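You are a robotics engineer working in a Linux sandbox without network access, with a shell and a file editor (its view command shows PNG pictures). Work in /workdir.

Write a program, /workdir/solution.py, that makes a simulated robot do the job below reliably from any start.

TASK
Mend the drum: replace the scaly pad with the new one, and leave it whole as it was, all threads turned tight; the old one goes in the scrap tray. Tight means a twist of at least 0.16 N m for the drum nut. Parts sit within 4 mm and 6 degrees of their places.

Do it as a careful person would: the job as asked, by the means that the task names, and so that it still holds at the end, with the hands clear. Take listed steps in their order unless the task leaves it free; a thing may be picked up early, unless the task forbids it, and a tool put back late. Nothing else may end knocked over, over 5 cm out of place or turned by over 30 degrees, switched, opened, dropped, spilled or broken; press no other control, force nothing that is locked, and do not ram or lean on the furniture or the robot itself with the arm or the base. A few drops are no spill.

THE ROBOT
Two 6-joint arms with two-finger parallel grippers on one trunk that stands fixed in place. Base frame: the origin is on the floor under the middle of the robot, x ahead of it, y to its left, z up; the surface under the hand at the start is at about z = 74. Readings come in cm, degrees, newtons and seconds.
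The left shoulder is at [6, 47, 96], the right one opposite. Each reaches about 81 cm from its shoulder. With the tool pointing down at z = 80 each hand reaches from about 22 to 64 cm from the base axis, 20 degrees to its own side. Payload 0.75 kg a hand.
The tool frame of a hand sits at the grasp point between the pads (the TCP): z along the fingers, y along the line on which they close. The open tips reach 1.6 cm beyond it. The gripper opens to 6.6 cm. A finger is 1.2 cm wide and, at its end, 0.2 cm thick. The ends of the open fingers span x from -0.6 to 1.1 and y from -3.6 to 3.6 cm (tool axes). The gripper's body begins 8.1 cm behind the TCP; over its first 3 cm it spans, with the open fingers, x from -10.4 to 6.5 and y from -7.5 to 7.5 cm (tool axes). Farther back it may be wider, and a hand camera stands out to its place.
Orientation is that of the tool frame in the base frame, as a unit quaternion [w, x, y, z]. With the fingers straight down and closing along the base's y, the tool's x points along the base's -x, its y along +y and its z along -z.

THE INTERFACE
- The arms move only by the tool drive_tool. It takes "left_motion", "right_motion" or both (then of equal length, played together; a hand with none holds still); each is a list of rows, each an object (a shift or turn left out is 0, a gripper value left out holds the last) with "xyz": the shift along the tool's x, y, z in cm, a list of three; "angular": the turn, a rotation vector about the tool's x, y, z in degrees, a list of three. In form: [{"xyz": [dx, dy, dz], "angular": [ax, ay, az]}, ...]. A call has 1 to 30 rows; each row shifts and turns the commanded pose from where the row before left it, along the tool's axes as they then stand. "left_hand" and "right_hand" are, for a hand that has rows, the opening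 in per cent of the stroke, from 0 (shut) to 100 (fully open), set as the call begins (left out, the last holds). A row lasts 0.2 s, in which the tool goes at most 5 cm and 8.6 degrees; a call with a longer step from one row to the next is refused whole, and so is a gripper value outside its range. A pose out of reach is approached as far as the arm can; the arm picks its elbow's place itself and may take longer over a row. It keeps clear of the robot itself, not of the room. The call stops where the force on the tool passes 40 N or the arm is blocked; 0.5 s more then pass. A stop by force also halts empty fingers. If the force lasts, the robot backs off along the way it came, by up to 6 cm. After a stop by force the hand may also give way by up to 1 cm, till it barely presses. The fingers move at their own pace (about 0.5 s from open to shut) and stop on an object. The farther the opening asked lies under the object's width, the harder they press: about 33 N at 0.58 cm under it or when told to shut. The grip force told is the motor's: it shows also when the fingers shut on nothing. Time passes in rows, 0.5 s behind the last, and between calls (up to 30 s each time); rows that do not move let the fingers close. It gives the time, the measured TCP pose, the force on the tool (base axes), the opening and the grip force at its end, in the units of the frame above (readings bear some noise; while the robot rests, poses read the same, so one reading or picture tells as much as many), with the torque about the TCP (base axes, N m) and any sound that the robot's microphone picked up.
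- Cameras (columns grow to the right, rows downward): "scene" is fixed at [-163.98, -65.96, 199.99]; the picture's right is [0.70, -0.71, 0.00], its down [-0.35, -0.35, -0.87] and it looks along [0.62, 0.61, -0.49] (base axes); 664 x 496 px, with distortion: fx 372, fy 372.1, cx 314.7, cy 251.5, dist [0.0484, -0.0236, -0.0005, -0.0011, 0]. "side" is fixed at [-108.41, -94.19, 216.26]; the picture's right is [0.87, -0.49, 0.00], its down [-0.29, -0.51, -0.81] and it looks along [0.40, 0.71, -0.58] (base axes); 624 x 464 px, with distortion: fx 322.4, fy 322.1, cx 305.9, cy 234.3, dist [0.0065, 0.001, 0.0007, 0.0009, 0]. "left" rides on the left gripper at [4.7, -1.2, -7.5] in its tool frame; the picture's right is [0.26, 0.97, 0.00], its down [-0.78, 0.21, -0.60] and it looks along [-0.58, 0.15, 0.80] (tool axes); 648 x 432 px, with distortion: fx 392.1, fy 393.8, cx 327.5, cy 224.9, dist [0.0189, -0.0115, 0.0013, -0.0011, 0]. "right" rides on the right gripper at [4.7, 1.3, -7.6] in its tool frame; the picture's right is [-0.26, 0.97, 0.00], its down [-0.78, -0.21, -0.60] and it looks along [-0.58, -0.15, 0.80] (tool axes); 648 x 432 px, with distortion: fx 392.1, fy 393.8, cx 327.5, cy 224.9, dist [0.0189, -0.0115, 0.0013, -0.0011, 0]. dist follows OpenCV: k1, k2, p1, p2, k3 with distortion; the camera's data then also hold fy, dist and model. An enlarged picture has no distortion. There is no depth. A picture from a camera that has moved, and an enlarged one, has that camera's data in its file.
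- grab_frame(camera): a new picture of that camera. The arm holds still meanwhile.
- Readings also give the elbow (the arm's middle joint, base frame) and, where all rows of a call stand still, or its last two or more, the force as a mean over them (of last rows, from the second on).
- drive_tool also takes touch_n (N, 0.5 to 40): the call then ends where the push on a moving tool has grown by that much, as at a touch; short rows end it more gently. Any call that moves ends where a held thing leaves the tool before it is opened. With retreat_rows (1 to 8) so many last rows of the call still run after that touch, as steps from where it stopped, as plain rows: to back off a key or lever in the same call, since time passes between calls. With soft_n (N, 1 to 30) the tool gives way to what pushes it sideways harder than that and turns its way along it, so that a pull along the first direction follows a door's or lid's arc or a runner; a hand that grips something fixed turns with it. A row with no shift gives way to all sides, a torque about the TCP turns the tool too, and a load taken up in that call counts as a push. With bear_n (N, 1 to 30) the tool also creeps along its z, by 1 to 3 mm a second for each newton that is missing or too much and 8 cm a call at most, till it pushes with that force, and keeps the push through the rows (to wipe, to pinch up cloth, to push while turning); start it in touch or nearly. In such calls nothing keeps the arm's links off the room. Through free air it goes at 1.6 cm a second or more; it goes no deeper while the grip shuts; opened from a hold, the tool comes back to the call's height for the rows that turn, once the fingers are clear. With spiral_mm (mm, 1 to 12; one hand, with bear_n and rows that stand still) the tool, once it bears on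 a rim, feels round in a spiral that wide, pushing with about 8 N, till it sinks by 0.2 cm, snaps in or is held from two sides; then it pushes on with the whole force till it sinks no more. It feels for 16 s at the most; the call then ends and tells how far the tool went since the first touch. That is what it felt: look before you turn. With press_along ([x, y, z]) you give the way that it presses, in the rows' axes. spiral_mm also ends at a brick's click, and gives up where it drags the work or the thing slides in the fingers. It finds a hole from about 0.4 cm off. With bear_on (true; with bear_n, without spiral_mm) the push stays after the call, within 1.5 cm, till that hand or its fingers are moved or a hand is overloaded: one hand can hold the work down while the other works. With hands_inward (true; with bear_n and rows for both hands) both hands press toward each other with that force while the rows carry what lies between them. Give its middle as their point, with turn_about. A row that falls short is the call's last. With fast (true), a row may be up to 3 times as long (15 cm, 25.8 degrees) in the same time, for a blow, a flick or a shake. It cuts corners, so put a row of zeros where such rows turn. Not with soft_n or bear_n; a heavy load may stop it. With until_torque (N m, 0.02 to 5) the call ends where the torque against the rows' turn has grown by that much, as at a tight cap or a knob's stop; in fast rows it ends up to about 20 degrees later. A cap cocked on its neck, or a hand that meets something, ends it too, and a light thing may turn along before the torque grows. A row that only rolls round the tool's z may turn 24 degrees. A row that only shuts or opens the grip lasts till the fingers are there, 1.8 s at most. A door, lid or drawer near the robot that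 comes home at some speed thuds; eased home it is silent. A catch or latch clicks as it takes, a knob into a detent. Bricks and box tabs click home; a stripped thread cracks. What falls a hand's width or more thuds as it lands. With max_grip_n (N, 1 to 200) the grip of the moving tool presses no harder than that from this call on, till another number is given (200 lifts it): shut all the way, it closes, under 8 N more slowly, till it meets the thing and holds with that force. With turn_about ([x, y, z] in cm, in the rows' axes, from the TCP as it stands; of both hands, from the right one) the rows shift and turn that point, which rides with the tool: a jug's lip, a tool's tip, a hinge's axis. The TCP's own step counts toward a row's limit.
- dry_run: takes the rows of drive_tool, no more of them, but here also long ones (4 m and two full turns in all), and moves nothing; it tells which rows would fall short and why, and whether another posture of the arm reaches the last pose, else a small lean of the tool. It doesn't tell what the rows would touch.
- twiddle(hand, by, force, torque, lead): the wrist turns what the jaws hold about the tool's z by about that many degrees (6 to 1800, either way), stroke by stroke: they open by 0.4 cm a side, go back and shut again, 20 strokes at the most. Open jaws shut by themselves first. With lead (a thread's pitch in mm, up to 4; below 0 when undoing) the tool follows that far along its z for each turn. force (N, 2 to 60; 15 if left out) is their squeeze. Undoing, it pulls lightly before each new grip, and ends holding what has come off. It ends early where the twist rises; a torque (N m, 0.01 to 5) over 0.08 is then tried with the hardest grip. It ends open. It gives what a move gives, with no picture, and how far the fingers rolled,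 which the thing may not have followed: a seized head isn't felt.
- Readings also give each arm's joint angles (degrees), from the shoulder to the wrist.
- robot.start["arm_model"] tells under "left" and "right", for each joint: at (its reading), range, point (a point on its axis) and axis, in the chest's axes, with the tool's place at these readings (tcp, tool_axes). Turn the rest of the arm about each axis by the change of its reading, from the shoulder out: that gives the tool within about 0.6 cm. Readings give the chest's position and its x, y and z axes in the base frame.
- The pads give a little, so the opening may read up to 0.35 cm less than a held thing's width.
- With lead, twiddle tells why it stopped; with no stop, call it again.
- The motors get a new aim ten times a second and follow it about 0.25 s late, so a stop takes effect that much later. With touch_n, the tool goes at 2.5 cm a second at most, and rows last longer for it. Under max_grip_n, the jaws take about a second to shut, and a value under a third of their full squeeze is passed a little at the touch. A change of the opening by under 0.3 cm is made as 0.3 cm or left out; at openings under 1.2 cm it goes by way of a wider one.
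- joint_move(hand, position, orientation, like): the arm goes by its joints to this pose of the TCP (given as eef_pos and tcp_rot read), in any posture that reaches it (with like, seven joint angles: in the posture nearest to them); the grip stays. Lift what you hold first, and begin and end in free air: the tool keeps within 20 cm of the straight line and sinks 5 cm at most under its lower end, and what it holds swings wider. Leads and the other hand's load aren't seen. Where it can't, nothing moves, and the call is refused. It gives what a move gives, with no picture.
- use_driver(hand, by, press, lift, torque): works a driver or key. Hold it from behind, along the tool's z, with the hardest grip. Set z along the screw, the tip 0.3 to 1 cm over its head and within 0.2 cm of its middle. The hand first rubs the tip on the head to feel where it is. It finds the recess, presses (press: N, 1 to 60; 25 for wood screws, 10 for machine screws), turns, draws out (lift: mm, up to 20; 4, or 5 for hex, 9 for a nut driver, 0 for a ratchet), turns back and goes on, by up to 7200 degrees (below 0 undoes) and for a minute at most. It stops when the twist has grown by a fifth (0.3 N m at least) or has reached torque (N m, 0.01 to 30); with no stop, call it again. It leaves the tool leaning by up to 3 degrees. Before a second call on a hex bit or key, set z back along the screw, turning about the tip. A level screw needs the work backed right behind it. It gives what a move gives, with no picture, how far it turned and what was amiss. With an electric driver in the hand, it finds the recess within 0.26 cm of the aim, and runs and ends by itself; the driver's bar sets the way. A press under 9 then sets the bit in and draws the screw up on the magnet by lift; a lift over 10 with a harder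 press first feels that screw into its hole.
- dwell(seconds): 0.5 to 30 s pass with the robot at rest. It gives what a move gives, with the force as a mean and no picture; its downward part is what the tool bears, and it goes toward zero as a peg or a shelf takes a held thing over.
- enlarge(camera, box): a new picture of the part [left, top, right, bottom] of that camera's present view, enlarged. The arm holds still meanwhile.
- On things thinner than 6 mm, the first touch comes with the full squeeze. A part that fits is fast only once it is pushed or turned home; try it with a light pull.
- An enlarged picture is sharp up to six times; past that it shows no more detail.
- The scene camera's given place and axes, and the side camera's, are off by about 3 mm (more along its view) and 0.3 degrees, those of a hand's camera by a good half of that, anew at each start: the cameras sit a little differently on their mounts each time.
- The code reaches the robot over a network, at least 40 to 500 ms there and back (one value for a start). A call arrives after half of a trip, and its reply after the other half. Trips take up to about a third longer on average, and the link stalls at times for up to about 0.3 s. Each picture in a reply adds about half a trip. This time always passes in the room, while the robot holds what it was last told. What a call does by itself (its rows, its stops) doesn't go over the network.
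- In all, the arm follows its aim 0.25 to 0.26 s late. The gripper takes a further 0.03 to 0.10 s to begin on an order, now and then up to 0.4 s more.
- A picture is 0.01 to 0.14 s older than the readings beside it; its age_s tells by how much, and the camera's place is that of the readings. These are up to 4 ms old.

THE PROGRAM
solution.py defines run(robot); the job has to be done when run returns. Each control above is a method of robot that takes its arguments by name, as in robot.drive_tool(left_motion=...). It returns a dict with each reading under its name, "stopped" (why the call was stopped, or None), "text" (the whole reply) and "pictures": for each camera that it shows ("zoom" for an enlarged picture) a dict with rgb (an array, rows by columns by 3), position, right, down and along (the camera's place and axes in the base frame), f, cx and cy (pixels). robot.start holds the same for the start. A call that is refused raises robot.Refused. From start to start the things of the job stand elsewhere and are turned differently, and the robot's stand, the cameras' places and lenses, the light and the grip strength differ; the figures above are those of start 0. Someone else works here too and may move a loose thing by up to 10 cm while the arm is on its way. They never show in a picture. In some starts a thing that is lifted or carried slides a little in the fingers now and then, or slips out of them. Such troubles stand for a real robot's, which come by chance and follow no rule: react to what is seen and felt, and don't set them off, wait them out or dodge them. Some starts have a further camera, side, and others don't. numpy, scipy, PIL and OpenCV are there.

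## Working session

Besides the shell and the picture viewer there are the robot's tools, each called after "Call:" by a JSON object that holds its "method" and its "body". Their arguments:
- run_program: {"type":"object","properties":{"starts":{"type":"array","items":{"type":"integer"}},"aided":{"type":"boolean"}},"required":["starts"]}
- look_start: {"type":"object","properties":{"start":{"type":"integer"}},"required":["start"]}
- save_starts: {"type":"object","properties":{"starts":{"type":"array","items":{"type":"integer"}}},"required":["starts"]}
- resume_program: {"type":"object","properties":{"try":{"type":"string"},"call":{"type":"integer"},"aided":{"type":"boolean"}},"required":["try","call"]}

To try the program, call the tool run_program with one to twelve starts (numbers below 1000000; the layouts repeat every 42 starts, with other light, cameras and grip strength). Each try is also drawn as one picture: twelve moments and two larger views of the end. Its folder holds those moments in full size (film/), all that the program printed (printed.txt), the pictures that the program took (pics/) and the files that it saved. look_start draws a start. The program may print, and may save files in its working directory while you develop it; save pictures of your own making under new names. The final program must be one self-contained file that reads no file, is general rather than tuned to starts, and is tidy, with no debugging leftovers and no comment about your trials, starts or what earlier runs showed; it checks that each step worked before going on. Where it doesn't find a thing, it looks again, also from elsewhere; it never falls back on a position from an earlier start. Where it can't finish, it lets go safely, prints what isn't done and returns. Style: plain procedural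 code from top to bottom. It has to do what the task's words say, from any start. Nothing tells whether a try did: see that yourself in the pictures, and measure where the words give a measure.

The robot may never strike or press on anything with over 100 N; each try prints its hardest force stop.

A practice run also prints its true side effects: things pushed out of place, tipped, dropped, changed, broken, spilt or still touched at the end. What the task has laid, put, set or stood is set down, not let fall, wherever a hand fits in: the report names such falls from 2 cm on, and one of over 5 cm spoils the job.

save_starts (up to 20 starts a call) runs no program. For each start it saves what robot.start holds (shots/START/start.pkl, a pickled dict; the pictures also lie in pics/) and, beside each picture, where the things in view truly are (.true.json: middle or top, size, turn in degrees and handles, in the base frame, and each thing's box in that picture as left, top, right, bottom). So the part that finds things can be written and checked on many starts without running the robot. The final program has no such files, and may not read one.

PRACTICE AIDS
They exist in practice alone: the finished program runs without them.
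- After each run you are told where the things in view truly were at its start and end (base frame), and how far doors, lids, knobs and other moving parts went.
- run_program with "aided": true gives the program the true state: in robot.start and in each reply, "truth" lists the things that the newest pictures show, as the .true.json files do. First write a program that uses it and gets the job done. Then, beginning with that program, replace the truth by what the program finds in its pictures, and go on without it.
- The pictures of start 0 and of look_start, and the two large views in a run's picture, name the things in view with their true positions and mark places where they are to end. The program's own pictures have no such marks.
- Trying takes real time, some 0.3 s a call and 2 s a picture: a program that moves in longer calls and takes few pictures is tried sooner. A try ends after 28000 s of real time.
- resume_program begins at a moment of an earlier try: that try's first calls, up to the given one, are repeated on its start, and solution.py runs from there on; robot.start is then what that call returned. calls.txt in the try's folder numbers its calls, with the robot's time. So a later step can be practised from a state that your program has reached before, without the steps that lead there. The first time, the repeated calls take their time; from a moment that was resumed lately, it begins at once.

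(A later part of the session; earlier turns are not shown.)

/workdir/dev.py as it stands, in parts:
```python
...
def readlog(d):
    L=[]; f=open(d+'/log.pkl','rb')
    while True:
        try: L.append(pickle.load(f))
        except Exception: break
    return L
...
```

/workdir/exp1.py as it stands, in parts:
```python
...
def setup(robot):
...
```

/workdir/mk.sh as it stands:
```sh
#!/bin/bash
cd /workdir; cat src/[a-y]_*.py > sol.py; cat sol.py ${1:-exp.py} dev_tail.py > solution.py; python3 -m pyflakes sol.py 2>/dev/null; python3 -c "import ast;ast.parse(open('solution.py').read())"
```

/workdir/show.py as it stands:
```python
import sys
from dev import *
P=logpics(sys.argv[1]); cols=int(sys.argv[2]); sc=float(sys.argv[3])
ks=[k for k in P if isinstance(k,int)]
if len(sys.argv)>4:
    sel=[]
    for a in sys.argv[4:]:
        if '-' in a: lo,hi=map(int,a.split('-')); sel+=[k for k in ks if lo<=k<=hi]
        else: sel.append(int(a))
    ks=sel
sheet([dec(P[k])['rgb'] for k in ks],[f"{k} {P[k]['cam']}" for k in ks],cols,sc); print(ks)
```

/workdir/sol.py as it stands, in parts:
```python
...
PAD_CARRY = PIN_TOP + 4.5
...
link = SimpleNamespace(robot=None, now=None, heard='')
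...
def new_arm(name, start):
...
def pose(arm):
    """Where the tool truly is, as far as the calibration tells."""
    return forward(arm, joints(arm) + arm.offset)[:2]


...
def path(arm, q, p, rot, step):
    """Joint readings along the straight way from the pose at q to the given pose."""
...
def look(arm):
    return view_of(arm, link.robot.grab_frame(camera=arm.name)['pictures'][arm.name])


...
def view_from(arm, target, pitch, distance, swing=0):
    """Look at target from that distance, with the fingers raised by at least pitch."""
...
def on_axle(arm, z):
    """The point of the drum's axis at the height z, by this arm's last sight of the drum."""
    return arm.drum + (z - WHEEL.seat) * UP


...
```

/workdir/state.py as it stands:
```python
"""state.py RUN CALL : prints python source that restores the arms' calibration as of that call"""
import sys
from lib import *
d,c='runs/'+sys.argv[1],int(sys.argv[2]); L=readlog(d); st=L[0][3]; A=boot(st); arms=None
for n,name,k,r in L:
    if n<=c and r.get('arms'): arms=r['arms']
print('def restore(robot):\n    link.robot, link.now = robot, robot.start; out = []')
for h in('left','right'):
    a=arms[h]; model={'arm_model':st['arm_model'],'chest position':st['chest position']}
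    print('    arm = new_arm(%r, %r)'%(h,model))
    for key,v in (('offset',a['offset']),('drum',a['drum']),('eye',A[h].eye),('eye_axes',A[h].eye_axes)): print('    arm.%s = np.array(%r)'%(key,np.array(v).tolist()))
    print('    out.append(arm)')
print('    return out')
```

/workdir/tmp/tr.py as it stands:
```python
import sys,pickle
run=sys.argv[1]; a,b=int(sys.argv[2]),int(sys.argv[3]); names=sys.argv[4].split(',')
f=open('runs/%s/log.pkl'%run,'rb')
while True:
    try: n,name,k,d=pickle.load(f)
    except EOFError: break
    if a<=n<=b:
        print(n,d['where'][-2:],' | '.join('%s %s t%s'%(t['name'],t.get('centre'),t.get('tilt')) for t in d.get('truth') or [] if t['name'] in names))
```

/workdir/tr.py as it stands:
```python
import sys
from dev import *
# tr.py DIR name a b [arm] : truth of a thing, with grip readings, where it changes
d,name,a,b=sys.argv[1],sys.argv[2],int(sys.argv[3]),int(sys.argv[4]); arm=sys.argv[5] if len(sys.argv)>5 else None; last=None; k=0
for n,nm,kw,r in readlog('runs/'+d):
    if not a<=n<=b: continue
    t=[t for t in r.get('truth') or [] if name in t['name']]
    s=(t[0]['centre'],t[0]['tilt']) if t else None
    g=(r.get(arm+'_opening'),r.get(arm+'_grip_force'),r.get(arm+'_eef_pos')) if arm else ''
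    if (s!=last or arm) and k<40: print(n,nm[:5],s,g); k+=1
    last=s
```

```bash
cd /workdir; cat tmp/show.py; python3 tmp/tr.py 071_start175 335 365 "new pad,drum cage" | cut -c1-170; cat src/c_eye.py
```

```text
import sys
from lib import *
run=sys.argv[1]; F=frames('runs/'+run); cs=[int(a) for a in sys.argv[2:]]
ims=[np.uint8(255*(decode(F[c][1])['rgb']/255.)**.7) for c in cs]
tiles(ims,cs,2)
335 ['pinch_pad', 'grip'] new pad [35.6, 22.2, 81.3] t1 | drum cage [41.6, 4.0, 85.5] t0
336 ['raise_pad', 'travel'] new pad [35.9, 22.3, 87.8] t2 | drum cage [41.6, 4.0, 85.5] t0
337 ['raise_pad', 'travel'] new pad [35.9, 22.3, 105.2] t1 | drum cage [41.6, 4.0, 85.5] t0
338 ['slip_on', 'travel'] new pad [41.5, 3.9, 104.4] t4 | drum cage [41.6, 4.0, 85.5] t0
339 ['slip_on', 'travel'] new pad [41.6, 3.9, 93.6] t1 | drum cage [41.5, 4.0, 85.5] t0
340 ['slip_on', 'settle'] new pad [41.8, 4.1, 93.2] t3 | drum cage [41.5, 4.0, 85.5] t0
341 ['slip_on', 'settle'] new pad [41.8, 4.1, 93.2] t3 | drum cage [41.5, 4.0, 85.5] t0
342 ['slip_on', 'settle'] new pad [41.6, 4.0, 93.2] t3 | drum cage [41.5, 4.0, 85.5] t0
343 ['slip_on', 'settle'] new pad [41.6, 4.0, 93.2] t3 | drum cage [41.5, 3.9, 85.5] t0
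344 ['slip_on', 'settle'] new pad [41.5, 4.0, 93.2] t3 | drum cage [41.5, 3.9, 85.5] t0
345 ['slip_on', 'settle'] new pad [41.4, 3.8, 93.2] t4 | drum cage [41.5, 3.9, 85.5] t0
346 ['slip_on', 'settle'] new pad [41.1, 3.7, 92.9] t3 | drum cage [41.5, 3.9, 85.5] t0
347 ['slip_on', 'settle'] new pad [41.2, 3.7, 93.4] t5 | drum cage [41.1, 3.7, 85.7] t3
348 ['slip_on', 'dive'] new pad [41.2, 3.7, 93.4] t5 | drum cage [41.1, 3.7, 85.7] t3
349 ['slip_on', 'ease'] new pad [41.1, 3.8, 93.5] t5 | drum cage [41.1, 3.7, 85.7] t3
350 ['slip_on', 'ease'] new pad [40.7, 3.7, 93.4] t3 | drum cage [41.1, 3.7, 85.7] t3
351 ['slip_on', 'ease'] new pad [40.6, 3.6, 93.4] t2 | drum cage [41.1, 3.8, 85.7] t3
352 ['slip_on', 'ease'] new pad [40.4, 3.6, 93.3] t2 | drum cage [41.1, 3.9, 85.7] t3
353 ['slip_on', 'ease'] new pad [39.9, 3.2, 93.3] t2 | drum cage [41.5, 4.0, 85.5] t0
354 ['slip_on', 'grip'] new pad [40.0, 3.1, 93.2] t0 | drum cage [41.5, 4.0, 85.5] t0
355 ['slide', 'travel'] new pad [41.2, 3.8, 93.9] t12 | drum cage [41.5, 4.0, 85.5] t0
356 ['slide', 'settle'] new pad [40.7, 3.4, 93.1] t7 | drum cage [41.5, 4.0, 85.5] t0
357 ['slide', 'settle'] new pad [40.8, 3.6, 93.5] t8 | drum cage [41.5, 4.0, 85.5] t0
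358 ['slide', 'travel'] new pad [41.1, 3.5, 93.6] t9 | drum cage [41.5, 4.0, 85.5] t0
359 ['slide', 'settle'] new pad [40.8, 3.9, 93.8] t8 | drum cage [41.5, 4.0, 85.5] t0
360 ['slide', 'travel'] new pad [41.1, 4.3, 93.4] t5 | drum cage [41.5, 3.9, 85.5] t0
361 ['slide', 'settle'] new pad [41.5, 3.8, 93.7] t6 | drum cage [41.5, 3.9, 85.5] t0
362 ['slide', 'travel'] new pad [41.3, 4.1, 94.9] t6 | drum cage [41.5, 3.9, 85.5] t0
363 ['slide', 'settle'] new pad [41.7, 3.8, 93.3] t1 | drum cage [41.5, 3.9, 85.5] t0
364 ['slide', 'travel'] new pad [41.4, 4.2, 93.5] t3 | drum cage [41.5, 3.9, 85.5] t0
365 ['slide', 'travel'] new pad [42.7, 6.1, 91.5] t23 | drum cage [41.5, 4.0, 85.5] t0


# ---------------------------------------------------------------- pictures

def camera_axes(picture):
    return Rotation.from_matrix(np.stack([picture['right'], picture['down'], picture['along']], 1)).as_matrix()


def project(view, points):
    local = (points - view.eye) @ view.axes
    depth = np.maximum(local[..., 2], .5)
    x, y = local[..., 0] / depth, local[..., 1] / depth
    k1, k2, p1, p2, k3 = view.dist
    r2 = np.minimum(x * x + y * y, 1.5)
    gain = 1 + r2 * (k1 + r2 * (k2 + r2 * k3))
    x, y = x * gain + 2 * p1 * x * y + p2 * (r2 + 2 * x * x), y * gain + p1 * (r2 + 2 * y * y) + 2 * p2 * x * y
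    return np.stack([x, y], -1) * view.focal + view.centre


def new_view(picture, eye, axes):
    image = 16 * np.sqrt(picture['rgb'].astype(np.float32))
    slope = np.linalg.norm(cv2.Sobel(cv2.GaussianBlur(image, (0, 0), 1.), cv2.CV_32F, 1, 0) / 8, axis=2)
    covered = np.ones(image.shape[:2], np.uint8)
    covered[3:-3, 3:-3] = 0
    return SimpleNamespace(image=image, grain=max(.5, float(np.median(slope))), covered=covered, eye=eye, axes=axes,
                           focal=np.array([picture['f'], picture.get('fy', picture['f'])]),
                           centre=np.array([picture['cx'], picture['cy']]), dist=picture.get('dist', np.zeros(5)))


def cover(view, points, margin):
    """Mark the part of the picture that lies behind a convex body."""
    hull = cv2.convexHull(np.clip(project(view, points), -5000, 5000).astype(np.int32))
    cv2.fillConvexPoly(view.covered, hull, 1)
    cv2.polylines(view.covered, [hull], True, 1, 2 * margin)


def finger_edges(arm):
    closed = (STROKE - link.now[arm.name + '_opening']) / 2
    return (FINGERS + np.array([[[0, closed, 0]], [[0, -closed, 0]]])) * [1, -arm.side, 1]


def view_of(arm, picture):
    p, rot = pose(arm)
    view = new_view(picture, p + rot @ arm.eye, rot @ arm.eye_axes)
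    view.q, view.tcp, view.rot = joints(arm), p, rot
    for finger in finger_edges(arm):
        ends = [finger[1] + 3.5 * (finger[0] - finger[1]), finger[2] + 2.6 * (finger[3] - finger[2])]
        cover(view, p + np.vstack([finger, ends]) @ rot.T, 4)
    return view


def look(arm):
    return view_of(arm, link.robot.grab_frame(camera=arm.name)['pictures'][arm.name])


def blurred(view):
    """The view at a third of its size, for things that are too near to match their model to the pixel."""
    small = SimpleNamespace(**vars(view))
    small.image = cv2.resize(view.image, None, fx=1 / 3, fy=1 / 3, interpolation=cv2.INTER_AREA)
    small.covered = np.uint8(cv2.resize(255 * view.covered, small.image.shape[1::-1], interpolation=cv2.INTER_AREA) > 0)
    small.focal, small.centre = view.focal / 3, (view.centre - 1) / 3
    return small


def zoom(arm, view, point, radius):
    """An enlarged view of what lies within radius of a point."""
    half = radius * view.focal[0] / np.linalg.norm(point - view.eye) * np.array([1.5, 1])
    middle = np.clip(project(view, point), half, view.image.shape[1::-1] - half)
    box = np.r_[middle - half, middle + half].astype(int).tolist()
    return view_of(arm, link.robot.enlarge(camera=arm.name, box=box)['pictures']['zoom'])


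def sample(image, pixels, mode=cv2.INTER_LINEAR):
    pixels = pixels.astype(np.float32)
    return cv2.remap(image, pixels[..., 0], pixels[..., 1], mode, borderMode=cv2.BORDER_REPLICATE)


def find_edges(view, points, tangents, window):
    """Look for an edge across each model point. Gives how far off it is (pixels), how clear it is,
    and how that distance changes as the point moves."""
    pixels = project(view, points)
    along = project(view, points + .01 * tangents) - pixels
    along /= np.linalg.norm(along, axis=1)[:, None] + 1e-12
    normal = along[:, ::-1] * [1, -1]
    rate = np.stack([((project(view, points + .01 * e) - pixels) * normal).sum(1) * 100 for e in np.eye(3)], 1)
    steps = np.arange(-window - 2, window + 2.01, .5)
    lines = pixels[:, None] + steps[None, :, None] * normal[:, None]
    profile = sum(sample(view.image, lines + shift * along[:, None]) for shift in (-1.5, 0, 1.5)) / 3
    slope = 2 * np.linalg.norm(gaussian_filter1d(profile, 1.6, axis=1, order=1), axis=2)
    peak = np.zeros(slope.shape, bool)
    peak[:, 3:-3] = (slope[:, 3:-3] >= slope[:, 2:-4]) & (slope[:, 3:-3] > slope[:, 4:-2])
    peak &= sample(view.covered, lines, cv2.INTER_NEAREST) == 0
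    score = peak * np.minimum(slope, 12 * view.grain + .2 * slope) * np.exp(-.5 * (steps / (.7 * window)) ** 2)
    row, best = np.arange(len(points)), np.clip(score.argmax(1), 1, len(steps) - 2)
    before, top, after = slope[row, best - 1], slope[row, best], slope[row, best + 1]
    distance = steps[best] + .25 * np.clip((before - after) / np.minimum(before - 2 * top + after, -1e-6), -1, 1)
    return distance, peak[row, best] * top / view.grain, rate


def robust_step(rates, distances, weights, scale, stiffness, pull):
    """Least-squares step in which outliers count for little; stiffness draws it toward pull."""
    x = np.zeros(rates.shape[1])
    for spread in (2 * scale, 1.5 * scale, scale, scale, scale, scale):
        w = weights / (1 + ((rates @ x - distances) / spread) ** 2) / max(scale, 1) ** 2
        x = np.linalg.solve(rates.T @ (w[:, None] * rates) + stiffness, rates.T @ (w * distances) + stiffness @ pull)
    return x


def calibrate_camera(arm, picture):
    """Find the camera's place on the hand from the edges of the open fingers. False if they aren't found."""
    arm.eye_axes = read_pose(arm)[1].T @ camera_axes(picture)
    mount = MOUNT * [1, -arm.side, 1]
    view = new_view(picture, mount, arm.eye_axes)
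    points, tangents = [], []
    for finger in finger_edges(arm):
        for a, b, count, end in zip(finger[:-1], finger[1:], (12, 6, 12), (.12, .2, .12)):
            points += [a + t * (b - a) for t in np.linspace(end, 1 - end, count)]
            tangents += [b - a] * count
    best = -1
    for seed in np.vstack([np.zeros(3), .35 * np.eye(3), -.35 * np.eye(3)]):
        view.eye = mount + seed
        for window in (20, 16, 10, 5, 3):
            distance, clear, rate = find_edges(view, np.array(points), np.array(tangents), window)
            view.eye = view.eye + robust_step(-rate, distance, 1. * (clear > 3), window / 5, 2 * np.eye(3), mount - view.eye)
        support = np.mean((np.abs(distance) < 1) & (clear > 3))
        if support > best:
            best, arm.eye = support, view.eye
        if best > .9:
            break
    return best > .65


def find_fingers(arm):
    """Calibrate the hand's camera, against further backgrounds if the fingers don't stand out."""
    p, rot = pose(arm)
    for swing in (20, -20, 40, -40, 0):
        if calibrate_camera(arm, link.robot.grab_frame(camera=arm.name)['pictures'][arm.name]):
            return
        reach(arm, p, turn(swing * UP) @ rot, opening=STROKE)
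    raise Trouble('the fingers of the %s hand are not seen' % arm.name)


# ---------------------------------------------------------------- finding round parts

def circle(x, y, radius, z, count):
    angles = np.linspace(0, 2 * np.pi, count, endpoint=False)
    outward = np.stack([np.cos(angles), np.sin(angles), np.zeros(count)], 1)
    return radius * outward + [x, y, z], outward


def rims(part):
    return np.vstack([circle(0, 0, radius, z, 24)[0] for radius, low, high in part.solids for z in (low, high)])


def hidden(points, eye, solids):
    """Which of the points lie behind or inside one of the cylinders."""
    ray = eye - points
    a, b = (ray[:, :2] ** 2).sum(1), (points[:, :2] * ray[:, :2]).sum(1)
    result = np.zeros(len(points), bool)
    for radius, low, high in solids:
        square = b * b - a * ((points[:, :2] ** 2).sum(1) - (radius - .03) ** 2)
        root = np.sqrt(np.maximum(square, 0))
        t0, t1 = (low + .02 - points[:, 2]) / ray[:, 2], (high - .02 - points[:, 2]) / ray[:, 2]
        enter = np.maximum(np.maximum((-b - root) / a, np.minimum(t0, t1)), 0)
        leave = np.minimum(np.minimum((-b + root) / a, np.maximum(t0, t1)), 1)
        result |= (square > 0) & (enter < leave)
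    return result


def outline(shape, eye, focal):
    """Points and tangents along the edges of a shape that can be seen from eye."""
    per_cm = .18 * focal / np.linalg.norm(eye - [0, 0, shape.solids[0][2]])
    points, tangents = [], []
    arcs = [(ring, 0) for ring in shape.rings]
    for radius, low, high in shape.solids:
        if (0, 0, radius, high) not in shape.rings:
            arcs.append(((0, 0, radius, high), -1 if eye[2] > high else 1))
        if (0, 0, radius, low) not in shape.rings:
            arcs.append(((0, 0, radius, low), 1 if eye[2] > low else -1))
        count = int((high - low) * per_cm * np.hypot(*eye[:2]) / np.linalg.norm(eye - [0, 0, high]))
        if count > 1 and np.hypot(*eye[:2]) > 1.3 * radius:
            for side in (-1, 1):
                angle = np.degrees(np.arctan2(eye[1], eye[0]) + side * np.arccos(radius / np.hypot(*eye[:2])))
                points.append(radius * heading(angle) + np.linspace(low, high, count + 2)[1:-1, None] * UP)
                tangents.append(np.tile(UP, (count, 1)))
    for ring, half in arcs:
        rim, outward = circle(*ring, int(np.clip(2 * np.pi * ring[2] * per_cm, 12, 130)))
        keep = half * ((eye - rim) * outward).sum(1) >= 0
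        points.append(rim[keep])
        tangents.append(np.cross(UP, outward[keep]))
    points, tangents = np.vstack(points), np.vstack(tangents)
    keep = ~hidden(points, eye, shape.solids + getattr(shape, 'screens', []))
    return points[keep], tangents[keep]


def measure(view, shape, p, rot, window):
    points, tangents = outline(shape, np.linalg.solve(rot, view.eye - p), view.focal[0])
    points, tangents = points @ rot.T, tangents @ rot.T
    keep = sample(view.covered, project(view, p + points)[None], cv2.INTER_NEAREST)[0] == 0
    if not keep.any():
        return np.zeros(0), np.zeros(0), np.zeros((0, 6)), len(keep)
    distance, clear, rate = find_edges(view, p + points[keep], tangents[keep], window)
    return distance, clear, np.hstack([rate, np.radians(np.cross(points[keep], rate))]), len(keep)


def fit(views, shape, p, rot=UPRIGHT, play=ON_TABLE, windows=(8, 5, 3, 2)):
    """Draw a shape onto the edges in the views. play tells how far it may be off along, and turned
    about, the camera's level direction of sight, its side and the vertical. The result holds the
    shape's foot and axes, the share of its outline that is in view, and the share of that on edges."""
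    side = np.cross(UP, views[0].rot[:, 1])
    frame = np.kron(np.eye(2), turn([0, 0, np.degrees(np.arctan2(side[1], side[0]))]))
    stiffness = frame @ np.diag(.6 / np.array(play) ** 2) @ frame.T
    total = np.zeros(6)
    for window in tuple(windows) + (None,):
        distance, clear, rate, count = zip(*[measure(view, shape, p, rot, window or 4) for view in views])
        distance, clear, rate = np.concatenate(distance), np.concatenate(clear), np.vstack(rate)
        if window:
            x = robust_step(rate, distance, np.clip((clear - 2) / 3, 0, 1), window / 4, stiffness, -total)
            p, rot, total = p + x[:3], turn(x[3:]) @ rot, total + x
    on_edge = (np.abs(distance) < 1) & (clear > 3)
    return SimpleNamespace(p=p, rot=rot, seen=len(distance) / sum(count), support=on_edge.sum() / max(len(distance), 20),
                           merit=2 * on_edge.sum() - len(distance))


def best_of(fits):
    return max(fits, key=lambda found: found.merit)


def fit_wheel(view, shape, foot, play, windows):
    """Fit the wheel by its rim, turn it till its holes match those in the picture, then fit the whole shape."""
    level = play if play is UNKNOWN else play[:3] + (.05, .05, 10)
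    rim = fit([view], SimpleNamespace(solids=shape.solids[:1], rings=[]), foot, UPRIGHT, level, windows)
    holes = SimpleNamespace(solids=shape.solids[:1], rings=HOLES, screens=shape.solids + getattr(shape, 'screens', []))
    scores = []
    for angle in range(0, 60, 3):
        distance, clear = measure(view, holes, rim.p, rim.rot @ turn([0, 0, angle]), 4)[:2]
        scores.append((np.clip(clear - 2, 0, 6) * np.exp(-distance ** 2 / 8)).sum())
    found = fit([view], holes, rim.p, rim.rot @ turn([0, 0, 3 * np.argmax(scores)]), level, (6, 4))
    return fit([view], shape, found.p, found.rot, play, (4, 3, 2, 2))


def plan(view, centre, half, cell):
    """The picture as a map of the level plane through centre: places, colours and what isn't covered."""
    steps = np.arange(-half, half + cell / 2, cell)
    places = centre + np.stack(np.meshgrid(steps, steps, [0], indexing='xy'), -1)[:, :, 0]
    pixels = project(view, places)
    blur = .4 * cell * view.focal[0] / np.linalg.norm(centre - view.eye)
    return (places, sample(cv2.GaussianBlur(view.image, (0, 0), max(blur, .5)), pixels),
            sample(view.covered, pixels, cv2.INTER_NEAREST) == 0)


def tint(colours):
    return 2 * np.log((colours[..., [0, 2]] + 4) / (colours[..., 1:2] + 4))


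def spot(view, part, foot, radius):
    """The likeliest places of a part's foot within radius of foot, by its round face and its colour."""
    size, height = part.face
    cell = size / 10
    places, colours, free = plan(view, foot + height * UP, radius + 1.4 * size, cell)
    gx, gy = cv2.Sobel(colours, cv2.CV_32F, 1, 0) / 8, cv2.Sobel(colours, cv2.CV_32F, 0, 1) / 8
    inner = cv2.erode(free.astype(np.float32), np.ones((3, 3)))
    weight = inner / ((gx * gx + gy * gy).sum(2) + (4 * view.grain) ** 2)
    x, y = np.meshgrid(np.arange(-13., 14), np.arange(-13., 14))
    ring = np.exp(-.5 * (np.hypot(x, y) - 10) ** 2) / (x * x + y * y + 1e-9)

    def gather(image, kernel):
        return cv2.filter2D(image.astype(np.float32), -1, kernel, borderType=cv2.BORDER_CONSTANT)

    whole = ring * (x * x + y * y)
    edge = gather((gx * gx - gy * gy).sum(2) * weight, ring * (x * x - y * y))
    edge += gather(2 * (gx * gy).sum(2) * weight, ring * 2 * x * y)
    edge /= .7 * gather(inner, whole) + .3 * whole.sum()
    disc = 1. * (np.hypot(x, y) < 9.3) * (np.hypot(x, y) >= 10 * part.bore / size)
    alike = np.exp(-.5 * ((tint(colours) - part.tint) ** 2).sum(2) / .22 ** 2)
    score = edge * gather(alike * free, disc) / (.7 * gather(free, disc) + .3 * disc.sum())
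    score *= np.linalg.norm(places[..., :2] - foot[:2], axis=2) <= radius
    peaks = (score == cv2.dilate(score, np.ones((7, 7)))) & (score > max(.03, .5 * score.max()))
    return (places[peaks] - height * UP)[np.argsort(-score[peaks])[:3]]


def locate(view, part, foot, radius, play=ON_TABLE, shape=None):
    """Find an upright part whose foot is within radius of the given place, or give None."""
    shape = shape or part
    pixels = part.face[0] * view.focal[0] / np.linalg.norm(foot + part.face[1] * UP - view.eye)
    windows = [w for w in (20, 14, 9, 6, 4) if w < max(pixels / 6, 5)]
    best = None
    for rise in (0, -.6, .6):
        for place in spot(view, part, foot + rise * max(play[2], .6) * UP, radius):
            if part is WHEEL:
                found = fit_wheel(view, shape, place, play, windows)
            else:
                found = fit([view], shape, place, UPRIGHT, play, windows + [3, 2])
            if found.seen > .3 and found.support > (best.support if best else FAIR):
                best = found
        if best and best.support > GOOD:
            break
    return best


def refit(view, shape, p, rot, play, shifts):
    """Fit a shape where it is expected, and if that is poor, also from each of the shifted places."""
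    best = fit([view], shape, p, rot, play, (6, 4, 3, 2))
    if best.support < GOOD:
        for shift in shifts:
            found = fit([view], shape, p + shift, rot, play, (5, 3, 2))
            if found.seen > .3 and found.support > best.support + .02:
                best = found
    return best if best.support > FAIR else None


def has_colour(view, part, foot):
    """Whether the picture shows a part's colour where that part would be if it stood at foot."""
    size, height = part.face
    face = foot + circle(0, 0, .6 * size + .4 * part.bore, height / 2, 24)[0]
    return np.mean(np.linalg.norm(tint(sample(view.image, project(view, face)[None])) - part.tint, axis=2) < .42) > .7


def stack(seated, loose):
    """The wheel, the axle and the seated parts as one shape. Loose parts only hide what lies behind them."""
    shape = SimpleNamespace(solids=list(WHEEL.solids), rings=list(WHEEL.rings), screens=[])
    for part in seated:
        rise = part.seat - WHEEL.seat
        shape.solids += [(radius, low + rise, high + rise) for radius, low, high in part.solids]
        shape.rings += [(x, y, radius, z + rise) for x, y, radius, z in part.rings[:1]]
    for part in loose:
        rise = part.seat - WHEEL.seat
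        shape.screens.append((part.face[0] + .2, rise, rise + part.face[1] + (NUT_RUN if part is NUT else .2)))
    if BUSH not in seated:
        shape.solids.append((.3, PIN_TOP - 1.6 - WHEEL.seat, PIN_TOP - .1 - WHEEL.seat))
    return shape
```

```bash
cd /workdir; cat mkexp.py; cat lib.py; cat inj2.py; cat mkinj2.sh; cat ed.py
```

```text
"""mkexp.py RUN CALL body.py : experiment that restores arms and parts as of that call"""
import sys,subprocess
from lib import *
run,c,body=sys.argv[1],int(sys.argv[2]),sys.argv[3]
src=subprocess.run(['python3','state.py',run,str(c)],capture_output=True,text=True).stdout
L=readlog('runs/'+run); T={}; first={}
for n,name,k,r in L:
    if n<=c:
        for t in r.get('truth') or []:
            if 'centre' in t: T[t['name']]=t; first.setdefault(t['name'],t)
ax=first['scaly pad']['centre']
s='def setup(robot):\n    left, right = restore(robot); left.mate, right.mate = right, left\n    worker = min((left, right), key=lambda arm: np.linalg.norm(arm.drum - arm.shoulder))\n'
for v,p in (('WHEEL',WHEEL),('COLLAR',COLLAR),('NUT',NUT),('BUSH',BUSH),('PAD',PAD),('OLD_PAD',OLD_PAD)):
    t=T.get(p.name); pl=[t['centre'][0],t['centre'][1],t['foot_top_z'][0]] if t else [ax[0],ax[1],p.seat]
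    s+='    %s.place = %s.home = np.array(%r, float); %s.fallen = %s.missed = False; %s.axes = UPRIGHT\n'%(v,v,pl,v,v,v)
s+='    return left, right, worker\n'
open('exp1.py','w').write(open('exp_tools.py').read()+src+s+open(body).read()); print(s)
print(subprocess.run(['./mk.sh','exp1.py'],capture_output=True,text=True))
import sys, pickle, json
from dev import readlog, sheet, plot, Image
import glob
for f in sorted(glob.glob('/workdir/src/[a-y]_*.py')): exec(compile(open(f).read(), f, 'exec'))
np.set_printoptions(precision=2, suppress=True, linewidth=200)
def decode(p):
    p=dict(p)
    if p['rgb'].ndim<3: p['rgb']=cv2.imdecode(p['rgb'],1)
    return p
def boot(start):
    link.now=start; A={}
    for h in ('left','right'):
        A[h]=new_arm(h,start); A[h].ok=calibrate_camera(A[h],decode(start['pictures'][h]))
    return A
def frames(d):
    last=None; out={}
    for n,name,k,r in readlog(d):
        if 'left_eef_pos' in r: last=r
        if name=='grab_frame' and k['camera'] in ('left','right'): out[n]=(k['camera'],r['pictures'][k['camera']],last,{t['name']:t for t in r.get('truth',[])})
    return out
def vw(A,fr):
    link.now=fr[2]; return view_of(A[fr[0]],decode(fr[1]))
def overlay(view,items,s=1):
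    im=np.clip((view.image/16)**2,0,255); im=255*(im/255)**.75
    im[view.covered>0]=im[view.covered>0]*.7+[25,0,25]; im=cv2.resize(im.astype(np.uint8),None,fx=s,fy=s,interpolation=cv2.INTER_CUBIC)
    for shape,f in items:
        if f is None: continue
        P,T=outline(shape,np.linalg.solve(f.rot,view.eye-f.p),view.focal[0]); P=f.p+P@f.rot.T; T=T@f.rot.T; uv=project(view,P); d,cl,_=find_edges(view,P,T,2)
        for (u,v),dd,c in zip(uv,d,cl):
            if 0<=u<648 and 0<=v<432 and not view.covered[int(v),int(u)]: cv2.circle(im,(int((u+.5)*s),int((v+.5)*s)),1,(0,255,0) if abs(dd)<1 and c>2.5 else (255,0,0),-1)
    return im
def tiles(ims,labels,cols,scale=1,out='tmp/m.png'):
    T=[]
    for im,l in zip(ims,labels):
        t=cv2.resize(im,None,fx=scale,fy=scale,interpolation=cv2.INTER_AREA); cv2.putText(t,str(l),(4,14),0,.5,(255,255,0),1); T.append(t)
    while len(T)%cols: T.append(T[0]*0)
    Image.fromarray(np.vstack([np.hstack(T[i:i+cols]) for i in range(0,len(T),cols)])).save(out)

def bundle(items,build,x0,sig,names,iters=3,play=(3,3,5)):
    """items: (view,key,fitresult); build(x,key)->shape. Linearised bundle with free poses."""
    x=np.array(x0,float)
    for it in range(iters):
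        H=np.diag(1/np.array(sig)**2); g=H@(np.array(x0)-x); rr=[]
        for k,(v,key,f) in enumerate(items):
            sh=build(x,key); f2=fit([v],sh,f.p,getattr(f,'rot0',f.rot),play,(4,3,2,2)); f.p,f.rot,f.support=f2.p,f2.rot,f2.support
            e=np.linalg.solve(f.rot,v.eye-f.p); P,T=outline(sh,e,v.focal[0]); W=f.p+P@f.rot.T
            keep=sample(v.covered,project(v,W)[None],cv2.INTER_NEAREST)[0]==0; P=P[keep];T=T[keep];W=W[keep]
            d,cl,rate=find_edges(v,W,T@f.rot.T,2); Jp=np.hstack([rate,np.radians(np.cross(W-f.p,rate))])
            # parameter derivatives through matching of rims
            def prims(s): return np.array(list(s.rings)+[(0,0,r,z) for r,a,b in s.solids for z in (a,b)],float)
            Q=prims(sh); rad=np.hypot(P[:,None,0]-Q[None,:,0],P[:,None,1]-Q[None,:,1]); side=T[:,2]>.5
            cost=abs(rad-Q[None,:,2])*10+np.where(side[:,None],.01,1)*abs(P[:,None,2]-Q[None,:,3]); j=cost.argmin(1)
            out=np.c_[(P[:,:2]-Q[j,:2])/Q[j,2:3],0*d]; Jx=[]
            for i in range(len(x)):
                y=x.copy(); y[i]+=1e-3; D=(prims(build(y,key))-Q)[j]/1e-3
                dP=np.c_[D[:,:2],D[:,3]]+out*D[:,2:3]; Jx.append(((dP@f.rot.T)*rate).sum(1))
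            Jx=np.array(Jx).T; w=np.clip((cl-2)/3,0,1)/(1+(d/.6)**2)
            A=Jp.T@(w[:,None]*Jp)+np.diag(.6/np.array(play)**2); B=Jp.T@(w[:,None]*Jx); S=np.linalg.solve(A,B)
            H+=Jx.T@(w[:,None]*Jx)-B.T@S; g+=Jx.T@(w*d)-S.T@(Jp.T@(w*d)); rr.append(np.median(abs(d[w>.2])))
        x+=np.linalg.solve(H,g); sd=np.sqrt(np.diag(np.linalg.inv(H)))
        print('res %.3f sup %.2f'%(np.mean(rr),np.mean([f.support for _,_,f in items])),' '.join('%s=%.3f(%.3f)'%t for t in zip(names,x,sd)))
    return x
PARTS={p.name:p for p in (WHEEL,COLLAR,NUT,BUSH,PAD,OLD_PAD)}
def shots(d,s=None):
    """yields n, arm, view, record, truth for every hand picture of a run"""
    L=readlog(d); st=L[0][3]
    if 'arm_model' not in st or 'left' not in st.get('pictures',{}) or st['clock']>0: st=pickle.load(open('shots/%s/start.pkl'%d.split('start')[1],'rb'))
    A=boot(st); last=L[0][3]
    for n,name,k,r in L:
        if 'left_eef_pos' in r: last=r
        if name=='grab_frame' and k['camera'] in A:
            for h,a in r['arms'].items(): A[h].offset=a['offset']; A[h].drum=a['drum']; A[h].holds=a['holds'] and SimpleNamespace(**dict(a['holds'],part=PARTS[a['holds']['part']]))
            link.now=last; arm=A[k['camera']]
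            yield n,arm,view_of(arm,decode(r['pictures'][k['camera']])),r,{t['name']:t for t in r.get('truth',[])}
def crop(view,items,centre,half=70,s=3.5):
    im=overlay(view,items,s); u=(project(view,centre)+.5)*s; h=int(half*s)
    im=np.pad(im,((h,h),(h,h),(0,0))); u=np.clip(u,0,[648*s-1,432*s-1]).astype(int); return im[u[1]:u[1]+2*h,u[0]:u[0]+2*h].copy()
PLAN = []
_drive = drive
def drive(arm, rows, opening=None, **options):
    if not hasattr(link, 'rng'):
        link.rng = np.random.default_rng(int(link.robot.start['pictures']['scene']['rgb'].sum()) + SEED)
        PLAN.extend(link.rng.choice(CHOICE, COUNT, replace=False))
    for name in PLAN:
        part, phase = {'old': (OLD_PAD, 'stand_pad'), 'new': (PAD, 'slip_on'), 'bush': (BUSH, 'thread_on'), 'nut': (NUT, 'thread_on'), 'collar': (COLLAR, 'thread_on'), 'wheel': (WHEEL, 'thread_on'),
                       'bush1': (BUSH, 'set_down'), 'nut1': (NUT, 'set_down'), 'collar1': (COLLAR, 'set_down'), 'wheel1': (WHEEL, 'set_down')}[name]
        if arm.holds and arm.holds.part is part and phase in STACK and len(rows) > 7 and held_foot(arm)[2] > 95 and abs(pose(arm)[1][2] @ rows[3]['xyz']) < 1:
            PLAN.remove(name); k = int(link.rng.integers(1, len(rows) - 1)); M, H = arm.name + '_motion', arm.name + '_hand'
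            link.robot.drive_tool(**{M: rows[:k]}); link.robot.drive_tool(**{M: rows[k:k + 3], H: 55.})
            link.now = link.robot.drive_tool(**{M: [{}] * 4, H: 0., 'max_grip_n': 200})
            t = link.robot.truth.get(part.name, {})
            print('INJECT', name, '%d/%d' % (k, len(rows)), 'call', link.robot.n, t.get('centre'), t.get('tilt')); note('INJECT', name)
            rows = [{}]
            break
    return _drive(arm, rows, opening, **options)
#!/bin/bash
cd /workdir; (head -1 exp.py; echo "SEED, COUNT, CHOICE = $1, $2, '$3'.split()"; cat inj2.py) > exp2.py; ./mk.sh exp2.py
def sub(f,a,b,cnt=1):
    f='/workdir/src/'+f+('' if f.endswith('.py') else '.py'); s=open(f).read(); assert a in s,(f,a); open(f,'w').write(s.replace(a,b,cnt))
def between(f,a,b,new):
    f='/workdir/src/'+f+('' if f.endswith('.py') else '.py'); s=open(f).read(); i=s.index(a); j=s.index(b,i) if b else len(s); open(f,'w').write(s[:i]+new+s[j:])
```

```bash
cd /workdir; cat src/d_calib.py src/e_survey.py
```

```text
# ---------------------------------------------------------------- calibration

def note_sighting(arm, view, wheel):
    arm.sightings.append((view.q, view.rot.T @ (wheel.p - view.tcp), view.rot.T @ wheel.rot[:, 2]))


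def sighted(arm, sighting, offset):
    """The wheel's foot and axis by one sighting, if the joints read wrong by offset."""
    q, foot, axis = sighting
    p, rot, _ = forward(arm, q + offset)
    return p + rot @ foot, rot @ axis


def fit_offsets(arms):
    """Find the errors of the joint readings that make all sightings show one upright wheel."""
    def misses(x):
        result = [x[2:] / 1.8]
        for arm, offset in zip(arms, x[2:].reshape(-1, 6)):
            for sighting in arm.sightings:
                foot, axis = sighted(arm, sighting, offset)
                result += [(foot - [x[0], x[1], WHEEL.seat]) / .1, axis[:2] / .006]
        return np.concatenate(result)

    first = sighted(arms[0], arms[0].sightings[0], arms[0].offset)[0]
    x = least_squares(misses, np.r_[first[:2], np.zeros(6 * len(arms))], loss='soft_l1', f_scale=2).x
    for arm, offset in zip(arms, x[2:].reshape(-1, 6)):
        arm.offset = offset
        arm.drum = sighted(arm, arm.sightings[-1], offset)[0]
    return misses(x)


def view_from(arm, target, pitch, distance, swing=0):
    """Look at target from that distance, with the fingers raised by at least pitch."""
    ray = arm.eye_axes @ [0, -.2, .98]
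    for pitch in range(pitch, 65, 3):
        rot = pointing(bearing(arm, target) + swing, pitch)
        p = target - rot @ (distance * ray + arm.eye)
        if stretch(arm, p, rot) < 57.5:
            break
    try:
        go_over(arm, p, rot, opening=STROKE)
    except OutOfReach:
        pass
    return look(arm)


def find_drum(arms, arm):
    """Search the table for the drum's wheel, and calibrate the arm on a first view of it."""
    gazes = [other.drum for other in arms if other.drum is not None]
    gazes += [np.array([x, y, WHEEL.seat]) for x, y in ((41, 0), (41, -15), (41, 15), (30, 0), (54, 0))]
    for gaze in gazes:
        view = view_from(arm, gaze, 0, 36)
        wheel = locate(view, WHEEL, gaze, 16, UNKNOWN, stack(ORDER[1:], []))
        if wheel and wheel.seen > .6:
            note_sighting(arm, view, wheel)
            fit_offsets([other for other in arms if other.sightings])
            return
    raise Trouble('the drum was not found')


def calibrate(arms, arm):
    rest_of_stack = stack(ORDER[1:], [])
    arm.sightings, arm.offset = [], np.zeros(6)
    find_drum(arms, arm)
    for pitch, distance, swing in ((24, 25, 0), (5, 27, -30 * arm.side), (5, 27, 30 * arm.side), (0, 24, 0)):
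        view = view_from(arm, arm.drum + 1.2 * UP, pitch, distance, swing)
        wheel = locate(view, WHEEL, arm.drum, 4, UNKNOWN, rest_of_stack)
        if wheel:
            note_sighting(arm, view, wheel)
            fit_offsets([other for other in arms if other.sightings])
    if len(arm.sightings) < 3:
        raise Trouble('the %s arm could not be calibrated' % arm.name)


# ---------------------------------------------------------------- the surroundings

def bare_table(views, centre):
    """A map round centre: its places, and how far from each the smooth, bare table top goes on."""
    bare, rough = False, False
    for view in views:
        places, colours, free = plan(view, centre, 24, .5)
        free = cv2.erode(free.astype(np.uint8), np.ones((3, 3)), borderValue=0) > 0
        shades, tints = np.log(colours + 4), tint(colours)
        slope = np.hypot(cv2.Sobel(shades, cv2.CV_32F, 1, 0), cv2.Sobel(shades, cv2.CV_32F, 0, 1)).max(2) / 8
        near = free & (np.linalg.norm(places - centre, axis=2) < 11) & (np.linalg.norm(tints - TABLE_TINT, axis=2) < .4)
        usual = np.median(tints[near], axis=0) if near.any() else TABLE_TINT
        bare = bare | free & (np.linalg.norm(tints - usual, axis=2) < .08)
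        rough = rough | free & (slope > .014)
    return places, .5 * cv2.distanceTransform(cv2.medianBlur(np.uint8(bare & ~rough), 3), cv2.DIST_L2, 5)


def choose_places(arm, parts, margin=3.5):
    """Give each part a free place on the table beside the board, with that margin if there is so much.
    Where none is seen, the parts keep the places they have."""
    centre = at_height(arm.drum + [0, 52 * arm.side, 0], TABLE)
    views = []
    for swing in (-12, 12, 0, -25, 25):
        target = at_height(arm.shoulder + 36 * heading(bearing(arm, centre) + swing), TABLE)
        views.append(view_from(arm, target, -10, 40))
        places, room = bare_table(views, centre)
        away = np.linalg.norm((places - arm.shoulder)[..., :2], axis=2)
        room *= (places[..., 0] > 31) & (away > 28) & (away < 50) & (np.linalg.norm((places - PAD.place)[..., :2], axis=2) > 18)
        for other in ORDER:
            if other not in parts:
                taken = other.home if other.home is not None and off_axle(arm, other.place) < 4 else other.place
                room = np.minimum(room, np.linalg.norm(places - taken, axis=2) - other.face[0] - 1)
        chosen = []
        for part in sorted(parts, key=lambda part: -part.face[0]):
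            size = part.face[0]
            score = np.minimum(room - size, margin) - .04 * np.abs(away - 31 - 2 * size)
            best = np.unravel_index(score.argmax(), score.shape)
            if room[best] > size + 2:
                chosen.append((part, places[best]))
            room = np.minimum(room, np.linalg.norm(places - places[best], axis=2) - size - 1)
        if len(views) > 1 and len(chosen) == len(parts):
            for part, place in chosen:
                part.home = place
            return
    if any(part.home is None for part in parts):
        raise Trouble('there is no free place on the table for the parts')


def in_reach(arm, place, margin):
    return np.linalg.norm((place - arm.shoulder)[:2]) < 60 + margin and STAND[0] - margin < place[0] < 60 + margin


def search(arm, part, foot, play):
    """Find the new pad or the wheel, looking ever farther round the place where it should be.
    The wheel may have either side up."""
    for centre in foot + 13 * ROUND_ABOUT[np.r_[0, 3, 4, 1, 2, 8:14]]:
        if not in_reach(arm, centre, 5):
            continue
        view = view_from(arm, centre + part.face[1] * UP, 0, 20 + 2.6 * part.face[0])
        found = locate(view, part, centre, 22, play)
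        if found and part is WHEEL:
            found = best_of([found, fit([view], part, found.p + 2 * found.rot[:, 2], found.rot @ UPTURNED, play)])
        if found and found.seen > .55 and found.support > .7 and in_reach(arm, found.p, 4):
            return found
    raise Astray('the %s was not found' % part.name)


def find_tray(arm):
    """Make the middle of the scrap tray's floor the old pad's home. If that pad now hides it, the home stays."""
    for x, y in ((0, 26), (0, 33), (0, 19), (7, 26), (-7, 26)):
        centre = at_height(arm.drum + [x, y * arm.side, 0], BOARD + 2.2)
        places, colours, free = plan(view_from(arm, centre, -5, 42), centre, 26, .4)
        red = np.uint8(free & (np.linalg.norm(tint(colours) - TRAY_TINT, axis=2) < .42))
        count, labels, stats, _ = cv2.connectedComponentsWithStats(cv2.morphologyEx(red, cv2.MORPH_OPEN, np.ones((3, 3))))
        if count > 1:
            patch = places[labels == 1 + stats[1:, cv2.CC_STAT_AREA].argmax()]
            middle, size, _ = cv2.minAreaRect(patch[:, :2].astype(np.float32))
            if 16.5 < min(size) and max(size) < 22:
                OLD_PAD.home = at_height(middle, BOARD + .4)
                return
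    if OLD_PAD.home is None:
        raise Trouble('the scrap tray was not found')
```

```bash
cd /workdir; cat exp_tools.py | head -30; cat > tmp/body.py <<'E'
def experiment(robot):
    left, right, worker = setup(robot)
    look(left); look(right)
    view_from(right, on_axle(right, PAD_CARRY + 2), 40, 36)
    look(left)
E
python3 mkexp.py 074_start187 328 tmp/body.py | tail -3
```

```text
TRACE_ENTER = ['calibrate', 'choose_places', 'search', 'find_tray', 'nut_rise', 'see_on_axle', 'pinch', 'lift_off', 'set_down', 'pick_up', 'thread_on', 'put_on', 'hold_down', 'pull_bush', 'unscrew', 'tighten', 'press_home', 'pinch_pad', 'scrap_pad', 'fit_pad', 'hover', 'turn_tight', 'let_go', 'slide', 'park', 'put_back', 'free_hand', 'hunt', 'examine', 'rescue', 'see_pad', 'raise_pad', 'stand_pad', 'slip_on', 'other_grip']
    return left, right, worker

CompletedProcess(args=['./mk.sh', 'exp1.py'], returncode=0, stdout='', stderr='')
```

Call:
{"method": "resume_program", "body": {"try": "074_start187", "call": 328, "aided": true}}

```text
start 187: the program ran to its end; ended at 486 s after 5 calls; force stops 0; side effects: dr pad is still touched; picture: runs/075_start187/film.png
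truly, at the start (base frame, cm): new pad middle [36.6, 24.3, 81.2], turned 63.0 degrees; end wheel middle [41.5, 4.0, 90.0], turned -90.0 degrees; thrust collar middle [41.5, 4.0, 91.9], turned -90.0 degrees; drum nut middle [41.5, 4.0, 93.1], turned -90.0 degrees; axle bush middle [41.5, 4.0, 95.0], turned -90.0 degrees; scaly pad middle [41.5, 4.0, 83.4], turned -90.0 degrees; scrap top [41.0, -22.5, 75.6], turned -90.0 degrees; drum cage middle [41.5, 4.0, 85.5], turned -90.0 degrees; drum kit board middle [37.0, 4.0, 75.5], turned -90.0 degrees; scrap tray middle [41.0, -22.5, 76.9], turned -90.0 degrees
truly, at the end (base frame, cm): new pad middle [42.3, 4.7, 105.0], turned 62.0 degrees; end wheel middle [49.1, 54.2, 75.4], turned -28.0 degrees; thrust collar middle [37.8, 48.7, 74.5], turned -33.0 degrees; drum nut middle [34.9, 62.4, 74.7], turned 104.0 degrees; axle bush middle [36.6, 55.4, 74.9], turned -29.0 degrees; scaly pad middle [41.6, -23.1, 81.6], turned -89.0 degrees; scrap top [41.0, -22.5, 75.6], turned -90.0 degrees; drum cage middle [41.5, 4.0, 85.5], turned -90.0 degrees; drum kit board middle [37.0, 4.0, 75.5], turned -90.0 degrees; scrap tray middle [41.0, -22.5, 76.9], turned -90.0 degrees
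calls 5 clock 485.3 cpu 0
```

```bash
cd /workdir; python3 tmp/show.py 075_start187 1 2 4 5
```

```text
(no output)
```

View /workdir/tmp/m.png

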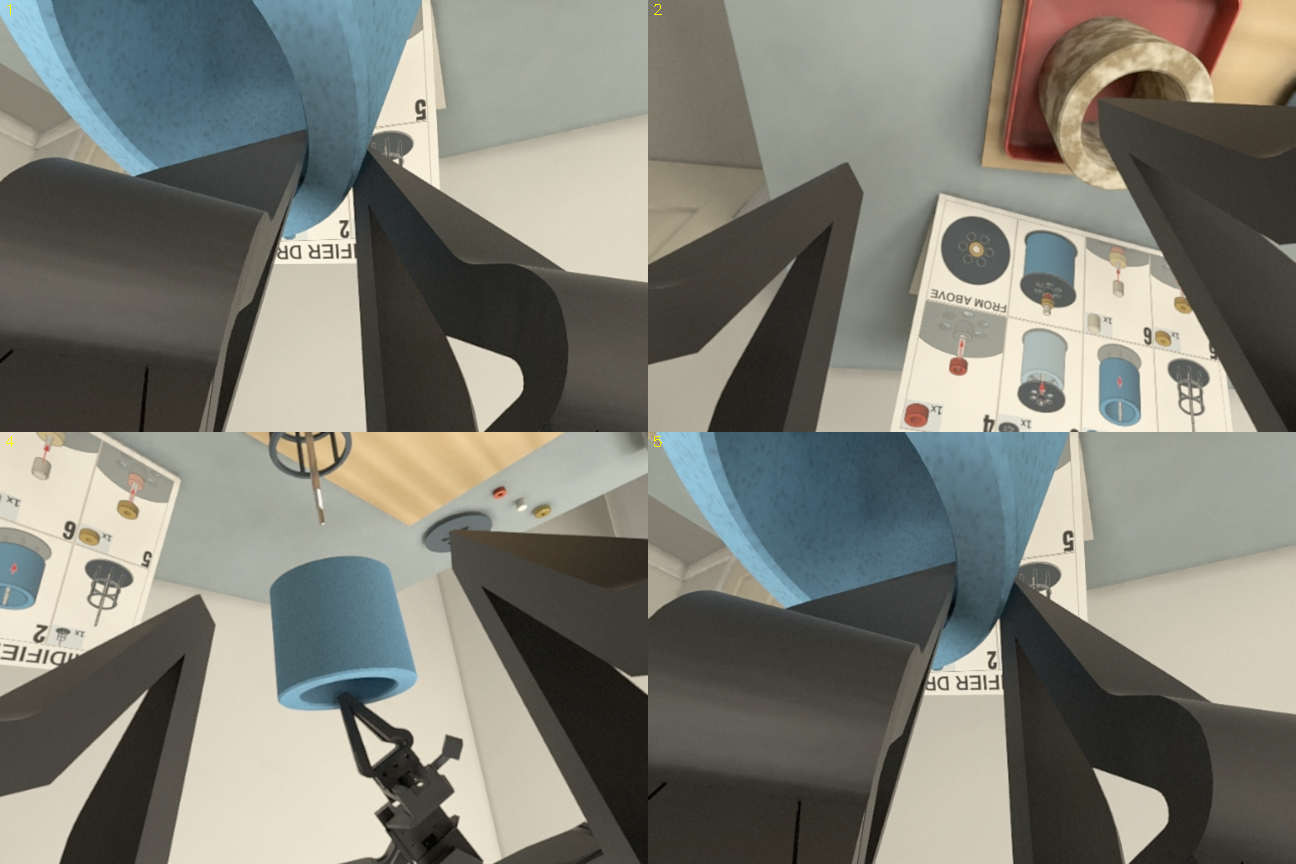

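```bash
cd /workdir; cat > tmp/padsag.py <<'E'
import sys; sys.path.insert(0,'.')
from lib import *
from multiprocessing import Pool
def one(d):
    out=[]
    try: L=readlog(d)
    except Exception as e: return out
    if L[0][3]['clock']>0: return out
    T={}; cur=None; A={h:new_arm(h,L[0][3]) for h in ('left','right')}
    slips=open(d+'/printed.txt').read().count('slipped')
    for i,(n,name,k,r) in enumerate(L):
        for h,a in (r.get('arms') or {}).items(): A[h].offset=a['offset']
        for t in r.get('truth') or []: T[t['name']]=t
        w=r.get('where') or []
        if name!='drive_tool': continue
        h='left' if 'left_motion' in k else 'right'; link.now=r
        nm='new pad' if 'fit_pad' in w else 'scaly pad'
        if 'pinch_pad' in w and w[-1]=='grip' and k.get(h+'_hand')==0 and nm in T:
            p,rot=pose(A[h]); cur=dict(run=d[5:],nm=nm,n=n,ask=k.get('max_grip_n'),rel=rot.T@(T[nm]['centre']-p),seq=[],slips=slips,h=h); out.append(cur)
        elif cur is not None and h==cur['h'] and w[-1]=='travel' and w[-2] in ('raise_pad','slip_on','stand_pad') and len(cur['seq'])<4:
            p,rot=pose(A[h]); e=T[nm]['centre']-(p+rot@cur['rel'])
            cur['seq'].append((T[nm]['tilt'],round(float(e[2]),1),round(float(np.hypot(*e[:2])),1),r[h+'_opening']))
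    return out
ds=sorted(sum([glob.glob('runs/'+a+'*') for a in sys.argv[1:]],[]))
with Pool(6) as P: R=sum(P.map(one,ds),[])
for nm in ('new pad','scaly pad'):
    Q=[r for r in R if r['nm']==nm and r['ask'] in (9,10) and len(r['seq'])>=4]
    print(nm,len(Q),np.percentile([r['seq'][2][1] for r in Q],[0,5,10,25,50,90,100]))
    for r in sorted(Q,key=lambda r:r['seq'][2][1])[:16]: print(r['run'],r['n'],r['slips'],r['seq'])
E
python3 tmp/padsag.py 04 05 060 061 062 063 066 071 074
```

```text
multiprocessing.pool.RemoteTraceback: 
"""
Traceback (most recent call last):
  File "/workdir/tmp/padsag.py", line 20, in one
    elif cur is not None and h==cur['h'] and w[-1]=='travel' and w[-2] in ('raise_pad','slip_on','stand_pad') and len(cur['seq'])<4:
                                                                 ~^^^^
IndexError: list index out of range
"""

The above exception was the direct cause of the following exception:

Traceback (most recent call last):
  File "/workdir/tmp/padsag.py", line 25, in <module>
    with Pool(6) as P: R=sum(P.map(one,ds),[])
                             ~~~~~^^^^^^^^
IndexError: list index out of range
```

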